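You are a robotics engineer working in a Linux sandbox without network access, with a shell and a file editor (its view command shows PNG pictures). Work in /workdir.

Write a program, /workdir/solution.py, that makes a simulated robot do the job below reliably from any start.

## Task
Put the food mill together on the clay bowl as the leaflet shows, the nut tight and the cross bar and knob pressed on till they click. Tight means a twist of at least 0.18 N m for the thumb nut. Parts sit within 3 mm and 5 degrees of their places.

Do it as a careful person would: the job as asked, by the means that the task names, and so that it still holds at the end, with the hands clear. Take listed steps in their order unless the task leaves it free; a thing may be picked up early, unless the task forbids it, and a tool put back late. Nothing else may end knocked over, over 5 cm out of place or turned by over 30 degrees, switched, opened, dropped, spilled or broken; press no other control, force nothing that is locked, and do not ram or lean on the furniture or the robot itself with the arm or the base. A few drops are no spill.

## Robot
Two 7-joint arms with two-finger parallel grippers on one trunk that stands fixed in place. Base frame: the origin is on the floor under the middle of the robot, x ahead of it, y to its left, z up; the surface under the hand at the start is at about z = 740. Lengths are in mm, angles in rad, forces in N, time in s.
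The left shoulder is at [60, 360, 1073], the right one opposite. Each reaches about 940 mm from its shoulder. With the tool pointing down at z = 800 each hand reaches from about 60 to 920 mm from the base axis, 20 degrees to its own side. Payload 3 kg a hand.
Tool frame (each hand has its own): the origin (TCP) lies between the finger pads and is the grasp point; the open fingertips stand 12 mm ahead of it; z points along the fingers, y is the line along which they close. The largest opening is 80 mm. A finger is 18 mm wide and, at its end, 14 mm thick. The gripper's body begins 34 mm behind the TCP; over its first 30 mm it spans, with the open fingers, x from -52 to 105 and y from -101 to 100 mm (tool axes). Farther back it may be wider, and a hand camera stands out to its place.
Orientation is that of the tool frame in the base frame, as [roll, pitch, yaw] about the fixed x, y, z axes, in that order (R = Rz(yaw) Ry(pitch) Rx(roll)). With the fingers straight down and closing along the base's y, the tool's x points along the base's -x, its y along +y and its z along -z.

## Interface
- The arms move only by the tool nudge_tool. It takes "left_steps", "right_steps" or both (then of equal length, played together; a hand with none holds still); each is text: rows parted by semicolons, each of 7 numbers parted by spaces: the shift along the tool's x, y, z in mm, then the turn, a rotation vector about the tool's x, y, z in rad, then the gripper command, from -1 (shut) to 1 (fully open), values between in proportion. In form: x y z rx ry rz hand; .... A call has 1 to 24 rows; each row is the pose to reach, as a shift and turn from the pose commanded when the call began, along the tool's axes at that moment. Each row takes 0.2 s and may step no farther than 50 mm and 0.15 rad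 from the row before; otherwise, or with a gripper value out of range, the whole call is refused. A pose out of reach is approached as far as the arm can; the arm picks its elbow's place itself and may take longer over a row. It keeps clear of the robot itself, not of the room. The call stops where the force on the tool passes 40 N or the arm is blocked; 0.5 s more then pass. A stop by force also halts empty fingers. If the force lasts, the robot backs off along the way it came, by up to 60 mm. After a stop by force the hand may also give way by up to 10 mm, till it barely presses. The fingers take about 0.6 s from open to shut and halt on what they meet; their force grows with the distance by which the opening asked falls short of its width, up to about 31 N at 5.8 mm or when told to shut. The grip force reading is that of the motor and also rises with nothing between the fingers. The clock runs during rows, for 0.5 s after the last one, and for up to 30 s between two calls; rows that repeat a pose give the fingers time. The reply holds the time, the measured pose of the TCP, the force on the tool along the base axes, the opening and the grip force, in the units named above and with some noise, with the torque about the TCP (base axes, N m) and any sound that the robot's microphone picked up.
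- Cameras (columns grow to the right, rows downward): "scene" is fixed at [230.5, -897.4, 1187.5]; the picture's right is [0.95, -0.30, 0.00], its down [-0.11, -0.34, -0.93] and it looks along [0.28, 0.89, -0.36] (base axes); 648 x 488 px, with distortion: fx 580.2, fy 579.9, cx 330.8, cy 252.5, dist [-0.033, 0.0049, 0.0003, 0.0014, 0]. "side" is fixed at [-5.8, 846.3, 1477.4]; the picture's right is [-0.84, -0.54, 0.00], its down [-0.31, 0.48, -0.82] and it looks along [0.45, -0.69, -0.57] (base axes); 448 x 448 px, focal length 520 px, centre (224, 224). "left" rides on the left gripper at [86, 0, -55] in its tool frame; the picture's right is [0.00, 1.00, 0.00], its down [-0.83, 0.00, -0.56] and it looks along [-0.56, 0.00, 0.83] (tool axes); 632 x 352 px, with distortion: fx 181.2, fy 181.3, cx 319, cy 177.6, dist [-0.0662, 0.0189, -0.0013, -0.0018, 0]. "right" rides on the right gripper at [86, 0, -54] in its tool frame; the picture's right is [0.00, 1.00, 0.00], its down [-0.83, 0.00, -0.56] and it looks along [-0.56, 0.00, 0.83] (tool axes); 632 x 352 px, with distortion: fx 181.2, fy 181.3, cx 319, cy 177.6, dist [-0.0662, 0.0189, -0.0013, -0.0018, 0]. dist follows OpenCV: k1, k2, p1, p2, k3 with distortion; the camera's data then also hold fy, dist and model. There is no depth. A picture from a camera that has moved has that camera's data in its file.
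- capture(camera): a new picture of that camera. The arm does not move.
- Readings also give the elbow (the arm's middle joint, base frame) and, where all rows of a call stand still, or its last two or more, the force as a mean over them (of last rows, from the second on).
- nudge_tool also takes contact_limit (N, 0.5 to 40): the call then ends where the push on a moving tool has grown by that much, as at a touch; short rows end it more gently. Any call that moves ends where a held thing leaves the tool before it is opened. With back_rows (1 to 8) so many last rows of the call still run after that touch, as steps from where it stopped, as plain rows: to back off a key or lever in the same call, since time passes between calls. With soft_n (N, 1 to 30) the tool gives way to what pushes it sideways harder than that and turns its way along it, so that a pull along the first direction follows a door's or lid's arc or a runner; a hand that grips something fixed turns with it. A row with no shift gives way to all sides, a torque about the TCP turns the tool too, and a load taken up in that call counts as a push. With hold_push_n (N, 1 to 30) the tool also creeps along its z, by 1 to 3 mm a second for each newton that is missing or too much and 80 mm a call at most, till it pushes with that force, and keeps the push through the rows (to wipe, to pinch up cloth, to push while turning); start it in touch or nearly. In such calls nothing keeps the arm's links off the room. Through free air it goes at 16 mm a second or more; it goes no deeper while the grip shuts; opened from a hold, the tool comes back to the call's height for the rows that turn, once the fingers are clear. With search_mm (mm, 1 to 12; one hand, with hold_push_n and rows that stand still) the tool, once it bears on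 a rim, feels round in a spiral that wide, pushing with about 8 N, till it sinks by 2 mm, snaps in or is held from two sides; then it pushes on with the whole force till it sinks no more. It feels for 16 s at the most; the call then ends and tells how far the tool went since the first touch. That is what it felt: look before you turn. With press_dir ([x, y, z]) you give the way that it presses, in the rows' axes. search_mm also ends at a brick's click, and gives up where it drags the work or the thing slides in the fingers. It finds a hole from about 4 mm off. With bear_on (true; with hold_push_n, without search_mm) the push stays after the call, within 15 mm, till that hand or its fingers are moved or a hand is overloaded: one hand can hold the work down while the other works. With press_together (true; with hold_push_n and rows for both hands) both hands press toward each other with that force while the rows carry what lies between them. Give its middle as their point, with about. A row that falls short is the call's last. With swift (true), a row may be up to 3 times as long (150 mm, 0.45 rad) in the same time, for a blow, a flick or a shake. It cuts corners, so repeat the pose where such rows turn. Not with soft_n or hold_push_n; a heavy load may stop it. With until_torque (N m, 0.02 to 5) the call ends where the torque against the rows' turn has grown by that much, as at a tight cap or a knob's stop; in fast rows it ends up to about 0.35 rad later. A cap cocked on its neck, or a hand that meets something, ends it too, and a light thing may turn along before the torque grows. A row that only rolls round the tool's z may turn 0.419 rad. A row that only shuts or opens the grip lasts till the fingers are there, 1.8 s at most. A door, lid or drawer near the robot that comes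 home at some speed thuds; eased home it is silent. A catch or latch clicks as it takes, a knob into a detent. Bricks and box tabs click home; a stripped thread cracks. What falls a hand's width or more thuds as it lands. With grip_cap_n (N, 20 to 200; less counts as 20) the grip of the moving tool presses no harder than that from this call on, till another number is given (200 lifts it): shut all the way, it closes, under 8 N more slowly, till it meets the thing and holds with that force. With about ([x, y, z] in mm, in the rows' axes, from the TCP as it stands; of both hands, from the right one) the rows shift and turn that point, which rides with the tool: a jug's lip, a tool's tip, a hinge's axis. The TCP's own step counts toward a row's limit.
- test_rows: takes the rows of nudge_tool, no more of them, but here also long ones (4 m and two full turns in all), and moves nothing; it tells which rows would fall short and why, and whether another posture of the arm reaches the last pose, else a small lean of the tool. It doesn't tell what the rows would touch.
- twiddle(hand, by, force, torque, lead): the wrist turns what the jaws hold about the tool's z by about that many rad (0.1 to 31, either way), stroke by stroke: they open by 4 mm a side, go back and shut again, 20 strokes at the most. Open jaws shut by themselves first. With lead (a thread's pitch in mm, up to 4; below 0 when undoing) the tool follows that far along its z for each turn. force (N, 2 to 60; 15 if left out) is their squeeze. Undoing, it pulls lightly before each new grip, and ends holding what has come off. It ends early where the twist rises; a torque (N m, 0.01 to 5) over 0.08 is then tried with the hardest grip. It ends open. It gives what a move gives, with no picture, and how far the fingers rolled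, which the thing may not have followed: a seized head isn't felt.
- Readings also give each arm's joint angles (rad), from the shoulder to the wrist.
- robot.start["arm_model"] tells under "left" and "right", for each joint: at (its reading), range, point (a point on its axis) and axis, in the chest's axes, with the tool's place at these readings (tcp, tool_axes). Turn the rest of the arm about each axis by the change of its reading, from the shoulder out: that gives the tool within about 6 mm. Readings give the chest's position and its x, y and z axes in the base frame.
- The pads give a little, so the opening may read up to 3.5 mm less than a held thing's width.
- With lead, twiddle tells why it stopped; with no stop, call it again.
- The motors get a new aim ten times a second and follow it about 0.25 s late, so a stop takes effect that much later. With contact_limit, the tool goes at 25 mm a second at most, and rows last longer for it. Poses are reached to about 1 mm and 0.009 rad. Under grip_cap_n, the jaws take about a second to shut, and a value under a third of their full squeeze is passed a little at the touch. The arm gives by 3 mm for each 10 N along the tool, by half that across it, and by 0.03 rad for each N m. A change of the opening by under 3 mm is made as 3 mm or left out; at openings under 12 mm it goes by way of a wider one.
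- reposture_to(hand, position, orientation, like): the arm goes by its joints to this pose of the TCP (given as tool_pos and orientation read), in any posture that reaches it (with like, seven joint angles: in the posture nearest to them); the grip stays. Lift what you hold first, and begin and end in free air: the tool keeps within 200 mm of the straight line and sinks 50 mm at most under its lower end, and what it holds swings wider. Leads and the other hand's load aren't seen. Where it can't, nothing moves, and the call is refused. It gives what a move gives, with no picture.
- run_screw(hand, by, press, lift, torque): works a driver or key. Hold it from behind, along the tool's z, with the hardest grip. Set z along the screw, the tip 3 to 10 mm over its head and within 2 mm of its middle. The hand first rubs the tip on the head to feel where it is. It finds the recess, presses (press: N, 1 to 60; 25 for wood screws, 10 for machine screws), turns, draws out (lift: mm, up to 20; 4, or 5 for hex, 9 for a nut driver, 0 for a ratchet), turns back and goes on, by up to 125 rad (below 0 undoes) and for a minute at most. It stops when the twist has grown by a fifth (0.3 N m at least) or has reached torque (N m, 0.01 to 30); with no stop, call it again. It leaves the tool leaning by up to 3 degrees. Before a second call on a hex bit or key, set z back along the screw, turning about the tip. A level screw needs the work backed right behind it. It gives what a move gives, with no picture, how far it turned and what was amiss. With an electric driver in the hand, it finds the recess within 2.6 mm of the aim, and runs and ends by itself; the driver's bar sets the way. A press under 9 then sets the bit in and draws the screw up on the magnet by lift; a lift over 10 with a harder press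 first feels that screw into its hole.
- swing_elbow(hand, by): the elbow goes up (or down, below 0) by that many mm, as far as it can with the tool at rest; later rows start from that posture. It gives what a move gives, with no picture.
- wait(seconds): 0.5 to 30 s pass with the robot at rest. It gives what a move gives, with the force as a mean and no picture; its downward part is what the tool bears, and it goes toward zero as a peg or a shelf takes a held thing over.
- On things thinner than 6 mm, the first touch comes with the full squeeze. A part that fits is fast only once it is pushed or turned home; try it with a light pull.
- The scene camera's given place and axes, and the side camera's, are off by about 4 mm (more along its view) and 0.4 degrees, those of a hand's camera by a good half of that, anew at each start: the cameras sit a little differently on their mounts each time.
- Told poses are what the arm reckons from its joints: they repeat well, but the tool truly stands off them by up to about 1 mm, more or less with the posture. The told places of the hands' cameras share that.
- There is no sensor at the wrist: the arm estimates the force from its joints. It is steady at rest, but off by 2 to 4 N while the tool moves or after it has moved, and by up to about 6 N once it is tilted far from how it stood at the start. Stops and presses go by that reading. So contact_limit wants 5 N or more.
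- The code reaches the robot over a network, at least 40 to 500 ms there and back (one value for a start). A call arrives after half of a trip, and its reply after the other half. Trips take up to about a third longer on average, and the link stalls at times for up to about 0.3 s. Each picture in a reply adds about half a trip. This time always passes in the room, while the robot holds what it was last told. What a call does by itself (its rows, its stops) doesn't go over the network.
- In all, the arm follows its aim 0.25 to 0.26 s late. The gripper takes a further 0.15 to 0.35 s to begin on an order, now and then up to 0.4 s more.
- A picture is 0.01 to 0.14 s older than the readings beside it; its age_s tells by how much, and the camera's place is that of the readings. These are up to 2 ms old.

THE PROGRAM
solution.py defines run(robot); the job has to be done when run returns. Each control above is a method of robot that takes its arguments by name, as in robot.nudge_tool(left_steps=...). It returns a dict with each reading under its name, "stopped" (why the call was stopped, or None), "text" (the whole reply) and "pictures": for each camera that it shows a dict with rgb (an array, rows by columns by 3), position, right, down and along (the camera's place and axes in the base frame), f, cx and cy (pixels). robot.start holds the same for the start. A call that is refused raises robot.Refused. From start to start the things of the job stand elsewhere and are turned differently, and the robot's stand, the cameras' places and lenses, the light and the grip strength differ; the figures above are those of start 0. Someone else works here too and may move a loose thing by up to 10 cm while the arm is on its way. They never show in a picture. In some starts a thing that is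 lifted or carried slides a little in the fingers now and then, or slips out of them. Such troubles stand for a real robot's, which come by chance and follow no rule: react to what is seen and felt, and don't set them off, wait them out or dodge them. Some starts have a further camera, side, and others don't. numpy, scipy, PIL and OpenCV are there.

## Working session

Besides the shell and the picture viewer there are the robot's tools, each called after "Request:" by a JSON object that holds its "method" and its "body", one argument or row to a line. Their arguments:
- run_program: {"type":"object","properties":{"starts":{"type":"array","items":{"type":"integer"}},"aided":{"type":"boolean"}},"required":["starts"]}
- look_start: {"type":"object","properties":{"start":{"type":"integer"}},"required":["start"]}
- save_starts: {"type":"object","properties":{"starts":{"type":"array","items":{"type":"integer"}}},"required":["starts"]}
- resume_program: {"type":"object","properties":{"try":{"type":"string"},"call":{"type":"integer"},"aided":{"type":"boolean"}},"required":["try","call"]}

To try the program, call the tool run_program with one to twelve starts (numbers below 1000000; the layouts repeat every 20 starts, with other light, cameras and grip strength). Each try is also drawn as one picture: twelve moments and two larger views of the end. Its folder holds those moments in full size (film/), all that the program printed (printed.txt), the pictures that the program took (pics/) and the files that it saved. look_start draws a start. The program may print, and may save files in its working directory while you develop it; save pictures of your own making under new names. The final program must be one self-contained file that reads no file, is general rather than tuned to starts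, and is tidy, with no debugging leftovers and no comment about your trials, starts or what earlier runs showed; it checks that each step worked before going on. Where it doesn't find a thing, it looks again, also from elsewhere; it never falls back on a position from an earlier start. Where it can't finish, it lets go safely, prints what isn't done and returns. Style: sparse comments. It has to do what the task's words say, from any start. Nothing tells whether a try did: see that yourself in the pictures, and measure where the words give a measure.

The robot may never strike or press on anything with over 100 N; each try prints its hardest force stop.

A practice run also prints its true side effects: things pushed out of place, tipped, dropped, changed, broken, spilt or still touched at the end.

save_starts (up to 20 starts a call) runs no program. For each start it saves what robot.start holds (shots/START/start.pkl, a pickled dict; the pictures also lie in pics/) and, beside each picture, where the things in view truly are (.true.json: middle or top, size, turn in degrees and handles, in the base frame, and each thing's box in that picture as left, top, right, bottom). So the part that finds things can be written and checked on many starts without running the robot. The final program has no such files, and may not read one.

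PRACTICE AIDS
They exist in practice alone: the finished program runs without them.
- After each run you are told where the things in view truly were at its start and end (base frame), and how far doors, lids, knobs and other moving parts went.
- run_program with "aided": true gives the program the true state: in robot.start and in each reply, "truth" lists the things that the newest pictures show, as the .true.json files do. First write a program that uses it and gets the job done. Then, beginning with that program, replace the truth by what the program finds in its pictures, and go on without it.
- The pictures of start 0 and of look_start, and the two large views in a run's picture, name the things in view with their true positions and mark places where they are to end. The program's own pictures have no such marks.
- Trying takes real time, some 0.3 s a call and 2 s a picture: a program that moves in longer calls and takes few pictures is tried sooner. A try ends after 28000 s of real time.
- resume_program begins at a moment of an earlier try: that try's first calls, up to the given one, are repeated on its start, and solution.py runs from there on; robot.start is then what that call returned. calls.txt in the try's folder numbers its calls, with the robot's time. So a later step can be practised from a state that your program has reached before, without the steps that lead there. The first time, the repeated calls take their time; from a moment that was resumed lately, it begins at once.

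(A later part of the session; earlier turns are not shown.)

```bash
cd /workdir && wc -l src/*.py && cat src/a_geom.py src/b_shape.py src/c_parts.py
```

```text
   96 src/a_geom.py
  122 src/b_shape.py
  160 src/c_parts.py
  271 src/d_vision.py
  192 src/e_arm.py
  166 src/f_plan.py
  174 src/g_scene.py
  607 src/h_job.py
 1788 total
"""Assembles the food mill on the clay bowl. Lengths in mm, angles in rad, forces in N."""
import collections
import contextlib
import copy
import functools
import itertools
import math
import operator

import cv2
import numpy as np
from scipy import ndimage
from scipy.spatial import KDTree
from scipy.spatial.transform import Rotation

UP = np.array([0.0, 0.0, 1.0])
TABLE = 740.0
first = operator.itemgetter(0)


# ---------------------------------------------------------------- geometry

def vec(*values):
    return np.array(values, float)


def unit(v):
    return v / np.maximum(np.linalg.norm(v, axis=-1, keepdims=True), 1e-9)


def norm(v):
    return float(np.linalg.norm(v))


def wrap(angle, period=2 * math.pi):
    return (angle + period / 2) % period - period / 2


def heading(v):
    return math.atan2(v[1], v[0])


def level(angle):
    return vec(math.cos(angle), math.sin(angle), 0)


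def turn(rotvec):
    return cv2.Rodrigues(np.asarray(rotvec, float))[0]


def rotvec(matrix):
    return Rotation.from_matrix(matrix).as_rotvec()


class Pose:
    def __init__(self, p=(0, 0, 0), R=np.eye(3)):
        self.p, self.R = np.array(p, float), np.array(R, float)

    def __matmul__(self, other):
        return Pose(self(other.p), self.R @ other.R)

    def __call__(self, points):
        return np.asarray(points, float) @ self.R.T + self.p

    @property
    def inv(self):
        return Pose(-self.R.T @ self.p, self.R.T)

    @property
    def yaw(self):
        return math.atan2(self.R[1, 0] - self.R[0, 1], self.R[0, 0] + self.R[1, 1])

    @property
    def tilt(self):
        return math.acos(np.clip(self.R[2, 2], -1, 1))

    def moved(self, shift=(0, 0, 0), spin=(0, 0, 0)):
        return Pose(self.p + shift, turn(spin) @ self.R)

    def raised(self, dz):
        return self.moved(dz * UP)

    def at_height(self, z):
        return self.raised(z - self.p[2])

    def apart(self, other):
        return norm(self.p - other.p), norm(rotvec(self.R @ other.R.T))


def upright(p, yaw=0.0):
    return Pose(p, turn(yaw * UP))


def hand_pose(p, yaw, pitch=0.0, roll=0.0):
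    """Fingers down, the camera looking along yaw; pitch swings the fingers on that way, roll to its left."""
    return Pose(p, turn(yaw * UP) @ turn([0, -pitch, 0]) @ turn([roll, 0, 0]) @ np.diag([-1.0, 1, -1]))


# ---------------------------------------------------------------- edge models

class Shape:
    """The edges of a part in its own frame: z up its axis, the origin in its underside."""

    def __init__(self):
        self.points, self.tangents, self.facing, self.averted = np.zeros((4, 0, 3))
        self.bands = np.zeros((0, 5))
        self.discs = np.zeros((0, 4))
        self.plates = []
        self.wells = []

    def curve(self, points, tangents, facing=0.0, averted=0.0):
        """An edge that shows where one face looks at the eye and the other away from it."""
        self.points = np.vstack([self.points, points])
        self.tangents = np.vstack([self.tangents, unit(tangents)])
        self.facing = np.vstack([self.facing, facing * np.ones_like(points)])
        self.averted = np.vstack([self.averted, averted * np.ones_like(points)])
        return self

    def line(self, a, b, facing=(0, 0, 0), step=1.5):
        a, b = vec(*a), vec(*b)
        n = max(1, round((norm(b - a) - 1) / step))
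        share = (np.arange(n)[:, None] + 1) / (n + 1)
        return self.curve(a + share * (b - a), np.tile(b - a, (n, 1)), vec(*facing))

    def ring(self, r, z, at=(0, 0), faces=(), span=(0, 2 * math.pi), rise=0.0):
        n = max(4, int(np.clip(4 * round(r), 20, 140) * (span[1] - span[0]) / 2 / math.pi))
        share = (np.arange(n) + 0.5) / n
        a = span[0] + share * (span[1] - span[0])
        radial = np.c_[np.cos(a), np.sin(a), np.zeros(n)]
        along = np.cross(UP, radial) * r * (span[1] - span[0]) + rise * UP
        normals = [out * radial + up * UP for out, up in faces]
        return self.curve(vec(*at, z) + r * radial + np.outer(share * rise, UP), along, *normals)

    def lathe(self, profile, at=(0, 0), solid=True, step=1.5):
        for (r0, z0), (r1, z1) in zip(profile, profile[1:]):
            if z1 > z0:
                n = max(1, round((z1 - z0) / step))
                share = (np.arange(n) + 0.5) / n
                rows = np.c_[np.tile(at, (n, 1)), r0 + share * (r1 - r0), z0 + share * (z1 - z0)]
                self.bands = np.vstack([self.bands, np.c_[rows, np.full(n, (r1 - r0) / (z1 - z0))]])
                if solid:
                    self.discs = np.vstack([self.discs, rows, [*at, r0, z0], [*at, r1, z1]])
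        return self

    def rounded(self, profile):
        """A turned body of which nothing but the outline shows."""
        faces = [(0, -1)] + [(z1 - z0, r0 - r1) for (r0, z0), (r1, z1) in zip(profile, profile[1:])] + [(0, 1)]
        for (r, z), below, above in zip(profile, faces, faces[1:]):
            if below[0] * above[1] > below[1] * above[0]:
                self.ring(r, z, faces=(below, above)).ring(r, z, faces=(above, below))
        return self.lathe(profile)

    def outline(self, corners, z, step=1.5):
        for a, b in zip(corners, corners[1:] + corners[:1]):
            self.line((*a, z), (*b, z), step=step)
        return self

    def plate(self, corners, z0, z1, step=1.5):
        """A convex plate; its corners run anticlockwise."""
        self.outline(corners, z1, step)
        for a, b in zip(corners, corners[1:] + corners[:1]):
            self.line((*a, z0), (*b, z0), unit(vec(b[1] - a[1], a[0] - b[0], 0)), step)
        self.plates.append((np.array(corners, float), z1))
        return self

    def hides(self, points, eye):
        rays = eye - points
        rise = np.where(np.abs(rays[:, 2]) < 1e-3, 1e-3, rays[:, 2])

        def crossing(z):
            share = (z - points[:, 2, None]) / rise[:, None]
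            between = (share * np.abs(rise[:, None]) > 0.4) & (share < 1)
            return points[:, None, :2] + share[..., None] * rays[:, None, :2], between

        xy, between = crossing(self.discs[:, 3])
        hidden = (between & (((xy - self.discs[:, :2]) ** 2).sum(2) < (self.discs[:, 2] - 0.25) ** 2)).any(1)
        for corners, z in self.plates:
            xy, between = crossing(z)
            side, off = unit(np.roll(corners, -1, 0) - corners), xy - corners
            hidden |= between[:, 0] & (side[:, 0] * off[..., 1] - side[:, 1] * off[..., 0] > -0.3).all(1)
        for r_in, r_out, z in self.wells:
            xy, between = crossing(z)
            inside = np.hypot(points[:, 0], points[:, 1]) < r_in
            reach = np.linalg.norm(xy[:, 0], axis=1)
            hidden |= between[:, 0] & np.where(inside, reach > r_in - 1, reach < r_out + 1)
        return hidden

    def edges(self, eye):
        """Points and tangents of all edges as seen from the eye, and which of them show."""
        at, r, z, slope = self.bands[:, :2], *self.bands[:, 2:].T
        to_eye = eye[:2] - at
        cosine = (r + slope * (eye[2] - z)) / np.maximum(np.linalg.norm(to_eye, axis=1), 1e-6)
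        points, tangents = [self.points], [self.tangents]
        shown = [(((eye - self.points) * self.facing).sum(1) >= 0) & (((eye - self.points) * self.averted).sum(1) <= 0)]
        for side in (-1, 1):
            a = np.arctan2(to_eye[:, 1], to_eye[:, 0]) + side * np.arccos(np.clip(cosine, -1, 1))
            points.append(np.c_[at[:, 0] + r * np.cos(a), at[:, 1] + r * np.sin(a), z])
            tangents.append(unit(np.cross(np.c_[np.cos(a), np.sin(a), -slope], eye - points[-1])))
            shown.append(np.abs(cosine) < 0.98)
        points = np.vstack(points)
        return points, np.vstack(tangents), np.hstack(shown) & ~self.hides(points, eye)


def box(x0, x1, y0, y1):
    return [(x0, y0), (x1, y0), (x1, y1), (x0, y1)]


def slab(x0, x1, y0, y1, z, step=5):
    """Points on a level rectangle."""
    xs, ys = (np.linspace(a, b, math.ceil((b - a) / step) + 1) for a, b in ((x0, x1), (y0, y1)))
    return np.array(list(itertools.product(xs, ys, [z])))


def turned(profile, at=(0, 0), step=5):
    """Points on a turned surface."""
    line = np.vstack([np.linspace(a, b, math.ceil(math.dist(a, b) / step) + 1) for a, b in zip(profile, profile[1:])])
    return np.array([vec(*at, z) + r * level(a) for r, z in line
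                     for a in np.linspace(0, 2 * math.pi, math.ceil(7 * r / step) + 2)[1:]])


# ---------------------------------------------------------------- the things

ROUND = 24
STANDING, LYING, INVERTED = range(3)
CRANK_PIN = 68.0
WALL_LEAN = 0.405


class Kind:
    """A thing's looks and bulk. Turns tells in how many yaws it is the same.

    Falls tells which way is down when it lies, and when it is upside down; heights, on what it may rest.
    """

    def __init__(self, name, colour, turns, shape, bulk, patch=None, heights=(0, 7), falls=(),
                 slack=(5, 5, 2, 0.01, 0.01, 0.1), crisp=1.0):
        self.name, self.colour, self.turns, self.shape, self.bulk = name, colour, turns, shape, np.vstack(bulk)
        self.patch, self.heights = self.bulk if patch is None else patch, heights
        self.slack, self.crisp = slack, crisp
        self.middle = (self.bulk.min(0) + self.bulk.max(0)) / 2
        self.rests = [self.resting(vec(*down)) for down in (-UP, *falls)]

    def resting(self, down):
        pose = Pose(R=turn(unit(np.cross(UP, down) + (1e-6, 0, 0)) * math.acos(-down[2])))
        return pose.moved(np.r_[-pose(self.middle)[:2], TABLE - self.lowest(pose)])

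    def lowest(self, pose):
        return min(pose.p[2], pose(self.bulk)[:, 2].min())

    def posture(self, pose):
        return int(np.argmin([abs(rest.tilt - pose.tilt) for rest in self.rests]))

    def hover(self, pose):
        """How far the thing is above, or below, the nearest surface that it may rest on."""
        return min((self.lowest(pose) - TABLE - height for height in self.heights), key=abs)

    @functools.cache
    def template(self, rest):
        """The edges as seen from above, spots of the thing's colour, and a halo round them."""
        patch = rest(self.patch)
        points, tangents, shown = self.shape.edges(rest.inv(patch.mean(0) + 3000 * UP))
        picked = np.flatnonzero(shown)[::max(1, shown.sum() // 45)]
        tops = {tuple(cell): point for point in patch[patch[:, 2].argsort()] for cell in [(point[:2] / 4).round()]}
        tops = np.array([tops[cell] for cell in sorted(tops)])
        corners = cv2.convexHull(np.float32(tops[:, :2]))[:, 0]
        outline = np.vstack([np.linspace(a, b, math.ceil(math.dist(a, b) / 2), endpoint=False)
                             for a, b in zip(corners, np.roll(corners, -1, 0))])
        outward = unit(np.roll(outline, 2, 0) - np.roll(outline, -2, 0)) @ [[0, 1], [-1, 0]]
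        halo = (outline + 7 * outward)[::max(1, len(outline) // 16)]
        nearest = np.linalg.norm(halo[:, None] - tops[:, :2], axis=2).argmin(1)
        spots = np.vstack([np.random.default_rng(0).permutation(some)[:14] for some in (tops, patch)])
        spots -= 2 * unit(spots - patch.mean(0))
        return rest(points[picked]), tangents[picked] @ rest.R.T, spots, np.c_[halo, tops[nearest, 2]]

    def yaws(self, rest):
        turns = 1 if self.posture(rest) == LYING else self.turns
        if turns == ROUND:
            return [0.0]
        span = 2 * math.pi / turns
        return np.linspace(0, span, math.ceil(span * np.linalg.norm(self.bulk, axis=1).max() / 7), endpoint=False)


def bowl_kind():
    shape = Shape().ring(95.1, 79.5).ring(89.1, 79.5)
    return Kind("bowl", "clay", ROUND, shape, [turned([(50, 0), (80, 35), (95, 70), (95, 81), (89, 81)])],
                turned([(0, 8), (45, 8), (75, 38), (92, 80)]), heights=(0,))


def hopper_kind():
    shape = Shape().ring(82.4, 69.4).ring(48, 2.7)
    shape.wells.append((82.4, 86.5, 69.4))
    handle = slab(-11, 11, -190, -99, 66)
    bulk = [turned([(48, 2), (56, 2), (82.4, 64), (86.5, 69.4), (82.4, 69.4)]), slab(-5, 5, -99, -86, 69),
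            handle + 8 * UP, handle - 2 * UP, handle - 12 * UP]
    for k in (-1, 1):
        shape.ring(86.5, 69.4, span=(k * 0.16, k * (math.pi - 0.16))[::k])
        shape.line((k * 103.3, -11.4, 69.4), (k * 103.3, 11.4, 69.4)).lathe([(3.5, 70), (3.5, 79)], (k * 95, 0))
        shape.line((k * 10.5, -108, 66), (k * 10.5, -180, 66), step=4)
        for y in (-11.4, 11.4):
            shape.line((k * 87, y, 69.4), (k * 103.3, y, 69.4))
        bulk += [slab(-8, 8, -11.4, 11.4, 69.4) + (k * 95, 0, 0), turned([(3.5, 72), (3.5, 81)], (k * 95, 0))]
    bulk += [upright((0, 0, 0), math.radians(a))(slab(68, 105, -7, 7, z)) for a in (-30, 90, 210) for z in (18, 32)]
    return Kind("hopper", "green", 1, shape, bulk, handle, heights=(0,))


def sieve_kind():
    shape = Shape().ring(54, 2.4).lathe([(6, 3), (6, 18)]).ring(6, 18.5).ring(3.9, 21)
    return Kind("sieve", "steel", ROUND, shape, [turned([(54, 0), (54, 2.4), (6, 2.4), (6, 21), (0, 21)])])


def paddle_kind():
    shape = Shape().lathe([(12.7, 12), (12.7, 26)]).ring(12.7, 27).lathe([(6, 26), (6, 74)]).ring(6, 74)
    shape.outline(box(-4.15, 4.15, -4.15, 4.15), 81.3).lathe([(3, 81), (3, 91)]).ring(1.9, 92)
    bulk = [turned([(12.7, 0), (12.7, 27), (6, 27), (6, 80), (3, 81), (3, 92)], step=4)]
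    for start in (0, math.pi):
        shape.ring(50, 2.1, span=(start, start + 2), rise=16.8)
        for a, z in ((start, 2.1), (start + 2, 18.9)):
            shape.line(15 * level(a) + z * UP, 49 * level(a) + z * UP)
        bulk += [[r * level(start + a) + (2.1 + 8.4 * a) * UP for r in range(15, 51, 5) for a in np.linspace(0, 2, r // 2)]]
    return Kind("paddle", "steel", 2, shape, bulk, falls=[(-0.824, 0.37, 0.429)])


def spring_kind():
    shape = Shape().lathe([(9.5, 1), (9.5, 34)]).ring(9.5, 33.5).ring(9.5, 1)
    return Kind("spring", "coil", ROUND, shape, [turned([(9.7, 0), (9.7, 35), (7.5, 35)], step=3)],
                falls=[(0, -1, 0)], slack=(0.4, 0.4, 0.1, 0.003, 0.003, 0.01), crisp=0.1)


def bar_kind():
    shape = Shape().plate(box(-103.4, 103.4, -12, 12), 0, 8, step=3)
    shape.ring(4.25, 8, (95, 0)).ring(4.25, 8, (-95, 0)).ring(6.8, 8)
    return Kind("bar", "green", 2, shape, [slab(-104, 104, -12, 12, z, 4) for z in (0, 8)], heights=(0, 15))


def crank_kind():
    pin = (CRANK_PIN, 0)
    shape = Shape().outline(box(-4.8, 4.8, -4.8, 4.8), 7.5).lathe([(4, 8), (4, 24)], pin).ring(4, 24.5, pin)
    shape.ring(2.5, 26, pin).line((-11, -5, 7.5), (-11, 5, 7.5)).line((78, -3, 7.5), (78, 3, 7.5))
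    for k in (-1, 1):
        shape.line((-5, k * 10.6, 7.5), (73, k * 7.9, 7.5)).line((-5, k * 10.6, 0), (73, k * 7.9, 0), (0, k, 0))
    shape.plates.append((np.array([(-10, -10.5), (77, -7.6), (77, 7.6), (-10, 10.5)]), 7.5))
    bulk = [slab(-11, 78, -9, 9, z, 4) for z in (0, 7.5)] + [turned([(4, 10), (4, 26)], pin, step=3)]
    return Kind("crank", "steel", 1, shape, bulk, heights=(0, 7, 15))


def nut_kind():
    profile = [(7.5, 0), (7.5, 4), (12.8, 4), (12.8, 15)]
    shape = Shape().lathe(profile).ring(12.8, 15).ring(3.25, 15).ring(12.8, 4).ring(7.5, 0).ring(3.25, 0)
    return Kind("nut", "brass", ROUND, shape, [turned([(4, 0), *profile, (4, 15)], step=3)], falls=[(0, -1, 0), UP])


def knob_kind():
    profile = [(11.7, 0), (11.8, 18.1), (15.6, 24), (15.6, 32.8), (14.6, 35), (12.8, 37.1)]
    return Kind("knob", "green", ROUND, Shape().rounded(profile), [turned(profile + [(0, 38)], step=3)],
                falls=[(0, -0.987, -0.16), UP])


def board_kind():
    shape = Shape().outline(box(-135, 135, -75, 75), 7, step=8)
    top = slab(-135, 135, -75, 75, 7)
    bulk = [top, turned([(6, 7), (6, 17), (0, 17)], (100, -41))]
    for x in (-85, -35, 40):
        shape.line((x - 4, -66, 15), (x - 4, 66, 15), step=8).line((x + 4, -66, 15), (x + 4, 66, 15), step=8)
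        bulk.append(slab(x - 4, x + 4, -71, 71, 15))
    return Kind("board", "wood", 1, shape, bulk, top, heights=(0,))


def leaflet_kind():
    lean = Pose((0, -96.5, 3), turn([1.05, 0, 0]))
    shape = Shape().line((-210, -96.5, 3), (210, -96.5, 3), step=10)
    for x in (-210, 210):
        shape.line(lean((x, 0, 0)), lean((x, 130, 0)), step=10)
    bulk = [lean(slab(-211, 211, 0, 303, 0, 8)), slab(-211, 211, -96, 96, 4, 12)]
    return Kind("leaflet", "steel", 1, shape, bulk, lean(slab(-210, 210, 0, 40, 0)), heights=(0,))


BOWL, HOPPER, SIEVE, PADDLE, SPRING = bowl_kind(), hopper_kind(), sieve_kind(), paddle_kind(), spring_kind()
BAR, CRANK, NUT, KNOB, BOARD, LEAFLET = bar_kind(), crank_kind(), nut_kind(), knob_kind(), board_kind(), leaflet_kind()
```

```bash
cd /workdir && cat src/d_vision.py src/e_arm.py
```

```text
# ---------------------------------------------------------------- pictures

MOUNT = Pose([85.65, 0, -54.55], Rotation.from_euler("xyz", [-34.22, 0, 90], degrees=True).as_matrix())
TINTS = {"table": (0, 0), "steel": (0.31, -0.02), "green": (0.09, 0.36), "brass": (1.05, 0.22),
         "wood": (0.85, 0.07), "clay": (1.3, -0.12)}
COLOURS = [*TINTS, "coil"]


def chroma(rgb):
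    red, green, blue = np.moveaxis(np.log(cv2.GaussianBlur(rgb.astype(np.float32), (0, 0), 0.7) + 6), 2, 0)
    return np.dstack([red - blue, green - (red + blue) / 2])


def camera_pose(picture):
    axes = np.array([picture["right"], picture["down"], picture["along"]]).T
    return Pose(picture["position"], Rotation.from_matrix(axes).as_matrix())


def sample(image, uv, how=cv2.INTER_LINEAR):
    return cv2.remap(image, np.asarray(uv, np.float32), None, how)


class View:
    """One picture of a hand camera."""

    def __init__(self, picture, tool, mount, gap, table_tint):
        self.rgb, self.tool, self.mount, self.gap = picture["rgb"].astype(np.float32), tool, mount, gap
        self.pose = tool @ mount
        self.focal = vec(picture["f"], picture.get("fy", picture["f"]))
        self.centre = vec(picture["cx"], picture["cy"])
        self.dist = picture.get("dist", np.zeros(5))
        smooth = cv2.GaussianBlur(self.rgb, (0, 0), 0.7)
        self.slopes = cv2.Scharr(smooth, -1, 1, 0) / 32, cv2.Scharr(smooth, -1, 0, 1) / 32
        tint = chroma(self.rgb) - table_tint
        misfit = np.dstack([((tint - t) ** 2 * (1, 6)).sum(2) for t in TINTS.values()]).astype(np.float32)
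        likeness = np.exp((misfit.min(2, keepdims=True) - misfit) / 0.04)
        shares = likeness / likeness.sum(2, keepdims=True)
        sparkle = np.sqrt(np.abs(cv2.cornerMinEigenVal(np.log(smooth.mean(2) + 20), 3, 3)))
        self.colours = np.dstack([shares, np.clip(sparkle / 0.04 - 0.4, 0, 1) * (0.3 + 0.7 * shares[..., 1])])
        self.clear = self.past_the_hand()

    def past_the_hand(self):
        clear = np.ones(self.rgb.shape[:2], np.uint8)
        clear[:3] = clear[:, :3] = clear[:, -3:] = 0
        clear[round(self.pixels(self.mount.inv([20, 0, -33]))[1]):] = 0
        for side in (-1, 1):
            for joint in (((0, 15, 12), (0, 17, -7)), ((7, 17, -7), (13, 27, -22)), ((11, 27, -22), (11, 27, -40))):
                corners = [(x, side * (self.gap / 2 + y), z) for x in (-10, 10) for *ys, z in joint for y in ys]
                cv2.fillConvexPoly(clear, cv2.convexHull(np.int32(self.pixels(self.mount.inv(corners)).round())), 0)
        return cv2.erode(clear, np.ones((3, 3))).astype(np.float32)

    def from_tool(self, tool):
        """The same picture in a frame in which the tool has this pose."""
        view = copy.copy(self)
        view.pose = tool @ self.mount
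        return view

    def without(self, points):
        """The same picture, blind round the points."""
        view, points = copy.copy(self), self.pose.inv(points)
        view.clear = self.clear.copy()
        for uv, depth in zip(np.int32(self.pixels(points).round()).tolist(), points[:, 2]):
            cv2.circle(view.clear, uv, round(2 + 4 * self.focal[0] / max(depth, 15)), 0, -1)
        return view

    def pixels(self, points):
        depth = np.maximum(points[..., 2], 1)
        x, y = np.clip(points[..., 0] / depth, -3, 3), np.clip(points[..., 1] / depth, -3, 3)
        k1, k2, p1, p2 = self.dist[:4]
        r2 = x * x + y * y
        swell = 1 + k1 * r2 + k2 * r2 * r2
        bent = x * swell + 2 * p1 * x * y + p2 * (r2 + 2 * x * x), y * swell + p1 * (r2 + 2 * y * y) + 2 * p2 * x * y
        return self.centre + self.focal * np.stack(bent, -1)

    def project(self, points):
        return self.pixels(self.pose.inv(points))

    def sees(self, points):
        return sample(self.clear, self.project(points)[None])[0] > 0.9

    def contrast(self, colour, points):
        """The share of the colour within the points' outline, less its share just outside."""
        uv = self.project(points)
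        hull = cv2.convexHull(np.int32((16 * uv.clip(-500, 1500)).round()))
        zones = np.zeros(self.clear.shape, np.uint8)
        for zone, width in ((2, round(8 + 1200 / max(norm(points[0] - self.pose.p), 60))), (0, 3)):
            cv2.polylines(zones, [hull], True, zone, width, shift=4)
        zones = cv2.fillConvexPoly(zones, hull, 1, shift=4) * self.clear
        share = self.colours[..., COLOURS.index(colour)]
        inside, outside = share[zones == 1], share[zones == 2]
        return inside.mean() - outside.mean() if min(len(inside), len(outside)) > 20 else 0.0

    def find_edges(self, uv, normals, reach):
        """For each pixel, the way along its normal to the best edge nearby, and that edge's strength."""
        steps = np.arange(-reach - 0.5, reach + 0.51, 0.5)
        gx, gy = (sample(g, uv[:, None] + steps[:, None] * normals[:, None], cv2.INTER_CUBIC) for g in self.slopes)
        nx, ny = normals.T[:, :, None, None]
        across = np.linalg.norm(gx * nx + gy * ny, axis=2)
        clean = np.maximum(across - 1.5 * np.linalg.norm(gx * ny - gy * nx, axis=2), 0)
        peak = (across[:, 1:-1] >= across[:, :-2]) & (across[:, 1:-1] > across[:, 2:])
        merit = peak * np.sqrt(clean[:, 1:-1]) * np.exp(-(steps[1:-1] / reach) ** 2)
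        row, best = np.arange(len(uv)), merit.argmax(1) + 1
        before, at, after = (across[row, best + k] for k in (-1, 0, 1))
        offset = steps[best] + np.clip(0.25 * (before - after) / np.minimum(before - 2 * at + after, -1e-6), -1, 1)
        return offset, np.clip((clean[row, best] - 1.5) / 5, 0, 1) * (merit.max(1) > 0)


def calibrate(views):
    """The camera's true place on the hand, from where the dark pads of the open fingers show."""
    edges = (((8.2, 49.9, -4.2), (8.2, 49.8, 9.1), (0, 1, 0)), ((7, 48.9, -5.15), (-8.3, 48.9, -5.15), (0, 1, 0)),
             ((-9.3, 43, -5.15), (-9.3, 48, -5.15), (-1, 0, 0)), ((8.2, 42, 10.15), (8.2, 48.5, 10.15), (0, 0, 1)))
    outside, inside = (np.vstack([(np.linspace(a, b, 8) + k * vec(*out)) * (1, side, 1)
                                  for a, b, out in edges for side in (-1, 1)]) for k in (0.5, -0.5))
    grey = cv2.GaussianBlur(np.mean([view.rgb.mean(2) for view in views], 0), (0, 0), 0.6)
    shift = np.zeros(3)
    for step in (1, 0.2, 0.05):
        shifts = shift + step * np.mgrid[-8:9, -8:9, -8:9].reshape(3, -1).T
        light, dark = (sample(grey, views[0].pixels(MOUNT.inv(points - shifts[:, None])), cv2.INTER_CUBIC)
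                       for points in (outside, inside))
        shift = shifts[np.sqrt(np.maximum(light - dark, 0)).sum(1).argmax()]
    return MOUNT.moved(shift)


def matches(shape, pose, view, others, reach):
    """Pairs the shape's edges with the picture's: offsets, strengths and their change with the pose."""
    points, tangents, shown = shape.edges(pose.inv(view.pose.p))
    points, tangents = pose(points[shown]), tangents[shown] @ pose.R.T
    shown = view.sees(points) if len(points) else np.zeros(0, bool)
    for other, where in others:
        shown &= ~other.hides(where.inv(points), where.inv(view.pose.p))
    if shown.sum() < 4:
        return np.zeros(0), np.zeros(0), np.zeros((0, 6))
    points, tangents = points[shown], tangents[shown]
    uv = view.project(points)
    slope = np.stack([view.project(points + 0.01 * axis) - uv for axis in np.eye(3)], -1) / 0.01
    along = unit(np.einsum("nij,nj->ni", slope, tangents))
    normals = np.c_[along[:, 1], -along[:, 0]]
    change = np.einsum("ni,nij->nj", normals, slope)
    return *view.find_edges(uv, normals, reach), np.c_[change, np.cross(points - pose.p, change)]


def fit(shape, guess, views, slack, others=(), reaches=(6, 6, 4, 3, 2, 2, 1.5)):
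    """Moves the shape onto the pictures' edges, held to the guess by the slack in x, y, z and the three turns.

    Returns its support, the share of the shape's edges that the pictures bear out, and the pose.
    """
    pose, hold = guess, np.diag(1 / np.maximum(slack, 1e-4) ** 2)
    for reach in reaches:
        offset, strength, change = map(np.concatenate, zip(*(matches(shape, pose, v, others, reach) for v in views)))
        if len(offset) < 12:
            return 0.0, guess
        away = np.r_[pose.p - guess.p, rotvec(pose.R @ guess.R.T)]
        step = np.zeros(6)
        for _ in range(3):
            weight = 0.7 * strength / (1 + ((offset - change @ step) / (reach / 4)) ** 2)
            step = np.linalg.solve(change.T @ (change * weight[:, None]) + hold,
                                   change.T @ (offset * weight) - hold @ away)
        pose = pose.moved(step[:3], step[3:])
    return float(np.mean(np.sqrt(strength) * np.exp(-((offset - change @ step) / 0.8) ** 2))), pose


class Chart:
    """What several views show of a patch of the table, in level layers."""

    CELL, RIM = 2.0, 130

    def __init__(self, views, low, high):
        self.views, self.low, self.layers = views, vec(*low), {}
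        self.size = tuple(8 * np.ceil((vec(*high) - self.low) / self.CELL / 8).astype(int))

    def places(self, cells):
        return self.low + self.CELL * np.asarray(cells, float)

    def layer(self, z):
        """The share of each colour, then the strength of edges as cosine and sine of twice their direction."""
        z = 4 * round(z / 4)
        if z not in self.layers:
            coarse = self.places(np.moveaxis(np.mgrid[:self.size[0]:8, :self.size[1]:8], 0, 2) + 3.5)
            points = np.dstack([coarse, np.full(coarse.shape[:2], z)])
            total, weights = 0, 1e-3
            for view in self.views:
                ray = view.pose.p - points
                nearness = (ray[..., 2] / np.linalg.norm(ray, axis=2)) ** 4
                grid = cv2.resize(np.dstack([view.project(points), nearness]).astype(np.float32), self.size[::-1])
                uv = np.ascontiguousarray(grid[..., :2])
                weight = (grid[..., 2] * sample(view.clear, uv))[..., None]
                gx, gy = (cv2.Sobel(sample(view.rgb, uv), -1, *d, scale=1 / 8) for d in ((0, 1), (1, 0)))
                xx, yy, xy = (cv2.transform(g, np.ones((1, 3))) for g in (gx * gx, gy * gy, gx * gy))
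                edges = np.dstack([yy - xx, -2 * xy]) / (xx + yy + 40)[..., None]
                total = total + weight * np.dstack([sample(view.colours, uv), edges])
                weights = weights + weight
            self.layers[z] = np.moveaxis(cv2.GaussianBlur(total / weights, (0, 0), 0.6), 2, 0).astype(np.float16)
        return self.layers[z]

    def cover(self, points, margin):
        """The cells that lie within the margin of the points' outline."""
        cells = np.int32(((points[:, :2] - self.low) / self.CELL).round())[:, ::-1]
        hull = cv2.convexHull(np.ascontiguousarray(cells))
        mask = cv2.fillConvexPoly(np.zeros(self.size, np.uint8), hull, 1)
        return cv2.polylines(mask, [hull], True, 1, max(1, round(2 * margin / self.CELL))) > 0

    def search(self, kind, rest, allowed, height=0, count=3):
        """The likeliest poses of a thing that lies as in the rest pose, turned and shifted on the level."""
        rows, columns = np.nonzero(allowed)
        if not len(rows):
            return []
        corner, size = np.array([rows.min(), columns.min()]), (np.ptp(rows) + 1, np.ptp(columns) + 1)
        padded = functools.cache(lambda z, channel: np.pad(self.layer(z)[channel].astype(np.float32), self.RIM))
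        colour = COLOURS.index(kind.colour)
        points, tangents, spots, halo = kind.template(rest)
        best, best_yaw = np.full(size, -1, np.float32), np.zeros(size, np.float32)
        for yaw in kind.yaws(rest):
            spin = upright((0, 0, 0), yaw)
            twice = 2 * (np.arctan2(tangents[:, 1], tangents[:, 0]) + yaw)
            terms = ((points, -2, kind.crisp * np.cos(twice)), (points, -1, kind.crisp * np.sin(twice)),
                     (spots, colour, np.full(len(spots), 0.6)), (halo, colour, np.full(len(halo), -0.6)))
            score = np.zeros(size, np.float32)
            for where, channel, weights in terms:
                cells = (self.RIM + corner + spin(where)[:, :2] / self.CELL).round().astype(int)
                for (i, j), z, weight in zip(cells, where[:, 2] + height, weights / len(where)):
                    cv2.scaleAdd(padded(4 * round(z / 4), channel)[i:i + size[0], j:j + size[1]], weight, score, score)
            best_yaw[score > best] = yaw
            best = np.maximum(best, score)
        best[~allowed[corner[0]:, corner[1]:][:size[0], :size[1]]] = -1
        peaks = np.argwhere((best == ndimage.maximum_filter(best, 9)) & (best > 0.1))
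        peaks = sorted(map(tuple, peaks), key=lambda cell: -best[cell])[:count]
        return [(float(best[c]), upright((*self.places(corner + c), height), best_yaw[c]) @ rest) for c in peaks]

    def table_top(self):
        labels, count = ndimage.label(self.layer(TABLE)[0] > 0.7)
        largest = labels == 1 + np.argmax(np.bincount(labels.ravel(), minlength=2)[1:])
        return self.cover(self.places(np.argwhere(largest)), 1) if count else largest


def judge(kind, guess, views, slack, others=(), reaches=(6, 6, 4, 3, 2, 2, 1.5)):
    """Fits the thing, and rates the result by its edges and by its colour against that of its surroundings."""
    support, pose = fit(kind.shape, guess, views, slack, others, reaches)
    contrast = np.mean([view.contrast(kind.colour, pose(kind.patch)) for view in views])
    return kind.crisp * support + (1.5 - kind.crisp) * contrast, pose


def nearest_views(views, point, count=5):
    return sorted((v for v in views if v.sees(point[None])[0]), key=lambda v: norm(v.pose.p - point))[:count] or views


def find(kind, chart, allowed, board=None, last=None):
    """The best rated pose of the thing in the allowed cells. A leaning or fallen pose has to fit clearly better."""
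    on_board = beside_board = allowed
    if board is not None and len(kind.heights) > 1:
        on_board = allowed & chart.cover(board(BOARD.patch), 4)
        beside_board = allowed & ~chart.cover(board(BOARD.patch * 0.95), 1)

    def likely(rest):
        guesses = [guess for height in kind.heights
                   for _, guess in chart.search(kind, rest, on_board if height else beside_board, height, 2)]
        if kind in (BOARD, CRANK) or (kind is NUT and kind.posture(rest) == LYING):
            guesses += [Pose(guess(kind.middle)) @ upright((0, 0, 0), math.pi) @ Pose(-guess(kind.middle)) @ guess
                        for guess in guesses]
        return guesses

    def rated(guess, slack, handicap):
        rating, pose = judge(kind, guess, nearest_views(chart.views, guess(kind.middle)), slack)
        return rating - handicap - 0.03 * np.clip(abs(kind.hover(pose)) - 1, 0, 3), rating, pose

    guesses = [guess for rest in kind.rests for guess in likely(rest)] + [last] * (last is not None)
    found = [rated(guess, kind.slack, 0.06 * (guess.tilt > 0.04)) for guess in guesses]
    if kind not in (BOWL, BOARD, LEAFLET, SPRING):
        found += [rated(guess, (5, 5, 5, 0.15, 0.15, 0.1), 0.06 + 0.06 * (guess.tilt > 0.6)) for guess in guesses]
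    return max(found, key=first, default=(0, 0.0, None))[1:]


# ---------------------------------------------------------------- arms

DOWN = np.diag([-1.0, 1, -1])
SHUT, WIDE = 0.0, 80.0
UPPER_ARM, FOREARM = 326.6, 392.8


class Trouble(Exception):
    """A step went wrong."""


class Slip(Trouble):
    """The held thing has left the fingers."""


class OutOfReach(Trouble):
    """The arm went as far as it could."""


def straight(start, end, pace):
    way, angle = start.apart(end)
    count = max(1, math.ceil(max(way / pace, angle / 0.11)))
    spin = rotvec(end.R @ start.R.T)
    return [start.moved((end.p - start.p) * k / count, spin * k / count) for k in range(1, count + 1)]


def backed(tool, way):
    return tool.moved(-way * tool.R[:, 2])


class Arm:
    def __init__(self, robot, name, readings):
        self.robot, self.name, self.readings = robot, name, readings
        self.side = 1 if name == "left" else -1
        self.shoulder = readings["chest position"] + vec(60, 360 * self.side, 0)
        self.rest = hand_pose((360, 540 * self.side, 1075), 0, -0.17)
        self.aim, self.opening, self.heard = self.pose, WIDE, ""
        self.load = self.lost = self.grip = self.held = None
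        self.mount, self.bias, self.tint = MOUNT, np.zeros(3), np.zeros(2)

    def reading(self, name):
        return np.array(self.readings[f"{self.name}_{name}"], float)

    @property
    def pose(self):
        return Pose(self.reading("tool_pos"), Rotation.from_euler("xyz", self.reading("orientation")).as_matrix())

    @property
    def gap(self):
        return float(self.reading("finger_gap"))

    @property
    def parked(self):
        return self.pose.apart(self.rest)[0] < 20

    def shot(self):
        picture = self.robot.capture(camera=self.name)["pictures"][self.name]
        return picture, self.pose, self.gap

    def view(self, picture, _, gap):
        return View(picture, (camera_pose(picture) @ MOUNT.inv).moved(-self.bias), self.mount, gap, self.tint)

    def look(self):
        return self.view(*self.shot())

    def calibrate(self, shots):
        self.bias = np.median([(camera_pose(picture) @ MOUNT.inv).p - tool.p for picture, tool, _ in shots], 0)
        tints = np.vstack([chroma(picture["rgb"])[:222:3, ::3].reshape(-1, 2) for picture, _, _ in shots])
        self.tint = np.median(tints[tints[:, 0] < np.percentile(tints[:, 0], 15) + 0.05], 0)
        self.mount = calibrate([self.view(*shot) for shot in shots])

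    def skeleton(self, tool):
        """The elbow and the wrist for this pose, and by roughly how many mm it lies within the arm's reach."""
        along = tool.R[:, 2]
        out = level(heading(tool.p - 207 * along - self.shoulder))
        ahead = unit(np.cross(along, np.cross(UP, out)))
        wrist = tool.p - 207 * along - 88 * ahead
        span = norm(wrist - self.shoulder)
        fold = math.acos(np.clip((span ** 2 + FOREARM ** 2 - UPPER_ARM ** 2) / (2 * span * FOREARM), -1, 1))
        dip = fold - math.asin((wrist - self.shoulder)[2] / span)
        elbow = wrist - FOREARM * (math.cos(dip) * out - math.sin(dip) * UP)
        bend = math.atan2(-along[2], along @ out) - dip + 0.21
        roll = math.atan2(tool.R[:, 0] @ np.cross(along, ahead), -tool.R[:, 0] @ ahead)
        ease = min(UPPER_ARM + FOREARM - 8 - span, span - 250, 150 * (bend + 0.3), 150 * (2.6 - bend),
                   150 * (2.75 - abs(wrap(roll + 0.785 * self.side))))
        return elbow, wrist, ease

    def polar(self, tool):
        out, yaw, middle = tool.p - self.shoulder, Pose(R=tool.R @ DOWN).yaw, -0.785 * self.side
        lean = rotvec(turn(-yaw * UP) @ tool.R @ DOWN)
        return vec(norm(out[:2]), heading(out), out[2], middle + wrap(yaw - heading(out) - middle), *lean)

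    def swing(self, start, end, pace=40.0):
        """Poses on a way round the shoulder that keeps the wrist within its range."""
        a, b = self.polar(start), self.polar(end)
        count = max(1, math.ceil(start.apart(end)[0] / pace))
        while True:
            poses = [Pose(self.shoulder + v[0] * level(v[1]) + v[2] * UP, turn((v[1] + v[3]) * UP) @ turn(v[4:]) @ DOWN)
                     for v in np.linspace(a, b, count + 1)]
            excess = max(max(way / pace, angle * 330 / pace) for way, angle in map(Pose.apart, poses, poses[1:]))
            if excess <= 1:
                return poses[1:]
            count = math.ceil(count * excess)

    def rows(self, poses):
        rows, last = [], np.zeros(3)
        for step in (self.aim.inv @ pose for pose in poses):
            spin = rotvec(step.R)
            last = min(spin, spin - 2 * math.pi * unit(spin), key=lambda s: norm(s - last))
            rows.append(" ".join(f"{v:.4f}" for v in (*step.p, *last, self.opening / 40 - 1)))
        return {f"{self.name}_steps": "; ".join(rows)}

    def reaches(self, *stations):
        poses = [pose for a, b in zip((self.aim, *stations), stations) for pose in self.swing(a, b, 260)]
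        try:
            return "short" not in self.robot.test_rows(**self.rows(poses))["text"]
        except self.robot.Refused:
            return False

    def nudge(self, poses, **options):
        try:
            reply = self.robot.nudge_tool(**self.rows(poses), **options)
        except self.robot.Refused as refusal:
            raise Trouble(f"a move was refused: {refusal}") from None
        self.readings.update(reply)
        self.heard += " ".join(line for line in reply["text"].splitlines() if "heard" in line)
        line, self.aim = unit(poses[-1].p - poses[0].p), poses[-1]
        if "row's line" in reply["text"]:
            self.aim = self.aim.moved(line * (line @ (self.pose.p - self.aim.p)))
        elif reply["stopped"] or "now the measured" in reply["text"]:
            self.aim = self.pose
        log_call(self, poses, options, reply)  # dev
        if self.load and ("left the tool" in reply["text"] or self.gap < max(self.grip.width - 5, 1)):
            self.load, self.lost = None, self.load
            raise Slip(f"the {self.lost.kind.name} slipped out of the fingers")
        return reply["stopped"]

    def follow(self, poses, **options):
        """Plays the poses, and tells whether a limit given in the options ended the move."""
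        count = math.ceil(len(poses) / 24)
        for k in range(count):
            batch = poses[len(poses) * k // count:len(poses) * (k + 1) // count]
            stopped = self.nudge(batch, **options)
            if stopped and options:
                return True
            if stopped:
                raise Trouble(f"the {self.name} arm was stopped on its way")
            way, angle = self.pose.apart(batch[-1])
            if not options and (way > 6 or angle > 0.035):
                self.aim = self.pose
                raise OutOfReach(f"the {self.name} arm did not reach its aim")
        return False

    def move(self, goal, pace=30.0, **options):
        return self.follow(straight(self.aim, goal, pace), **options)

    def feel(self, goal, way, pace, limit):
        """Goes onto the goal along that direction unless it meets something. Tells how far short it ends."""
        start = goal.moved(way * (way @ (self.aim.p - goal.p)))
        self.follow(straight(start, goal, pace), contact_limit=limit)
        return float(way @ (goal.p - self.pose.p))

    def trust(self, share):
        """Corrects the aim by the readings; only in free air."""
        self.aim = self.aim.moved(share * (self.pose.p - self.aim.p), share * rotvec(self.pose.R @ self.aim.R.T))

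    def settle(self, goal, pace=30.0):
        """The arm leaves out very small steps, so each correction comes by way of a larger one."""
        for _ in range(3):
            self.follow(straight(self.aim, goal.moved(3 * UP, 0.024 * UP), pace) + [goal])
            miss, angle = self.pose.p - goal.p, self.pose.apart(goal)[1]
            self.trust(0.75)
            if norm(miss * (1, 1, 0.4)) < 0.5 and angle < 0.004:
                break

    def jaws(self, opening, **options):
        self.opening = opening
        if opening != SHUT:
            self.load = None
        self.nudge([self.aim] * 2, **options)

    def roll(self, angle, **options):
        count = math.ceil(abs(angle) / 0.4)
        return self.nudge([self.aim @ upright((0, 0, 0), angle * (k + 1) / count) for k in range(count)], **options)

    def roll_to(self, goal):
        """Goes to a pose that lies close by but for a roll."""
        angle = (self.aim.inv @ goal).yaw
        count = math.ceil(abs(angle) / 0.4 + 1e-6)
        self.follow([goal @ upright((0, 0, 0), angle * (k / count - 1)) for k in range(count + 1)])
```

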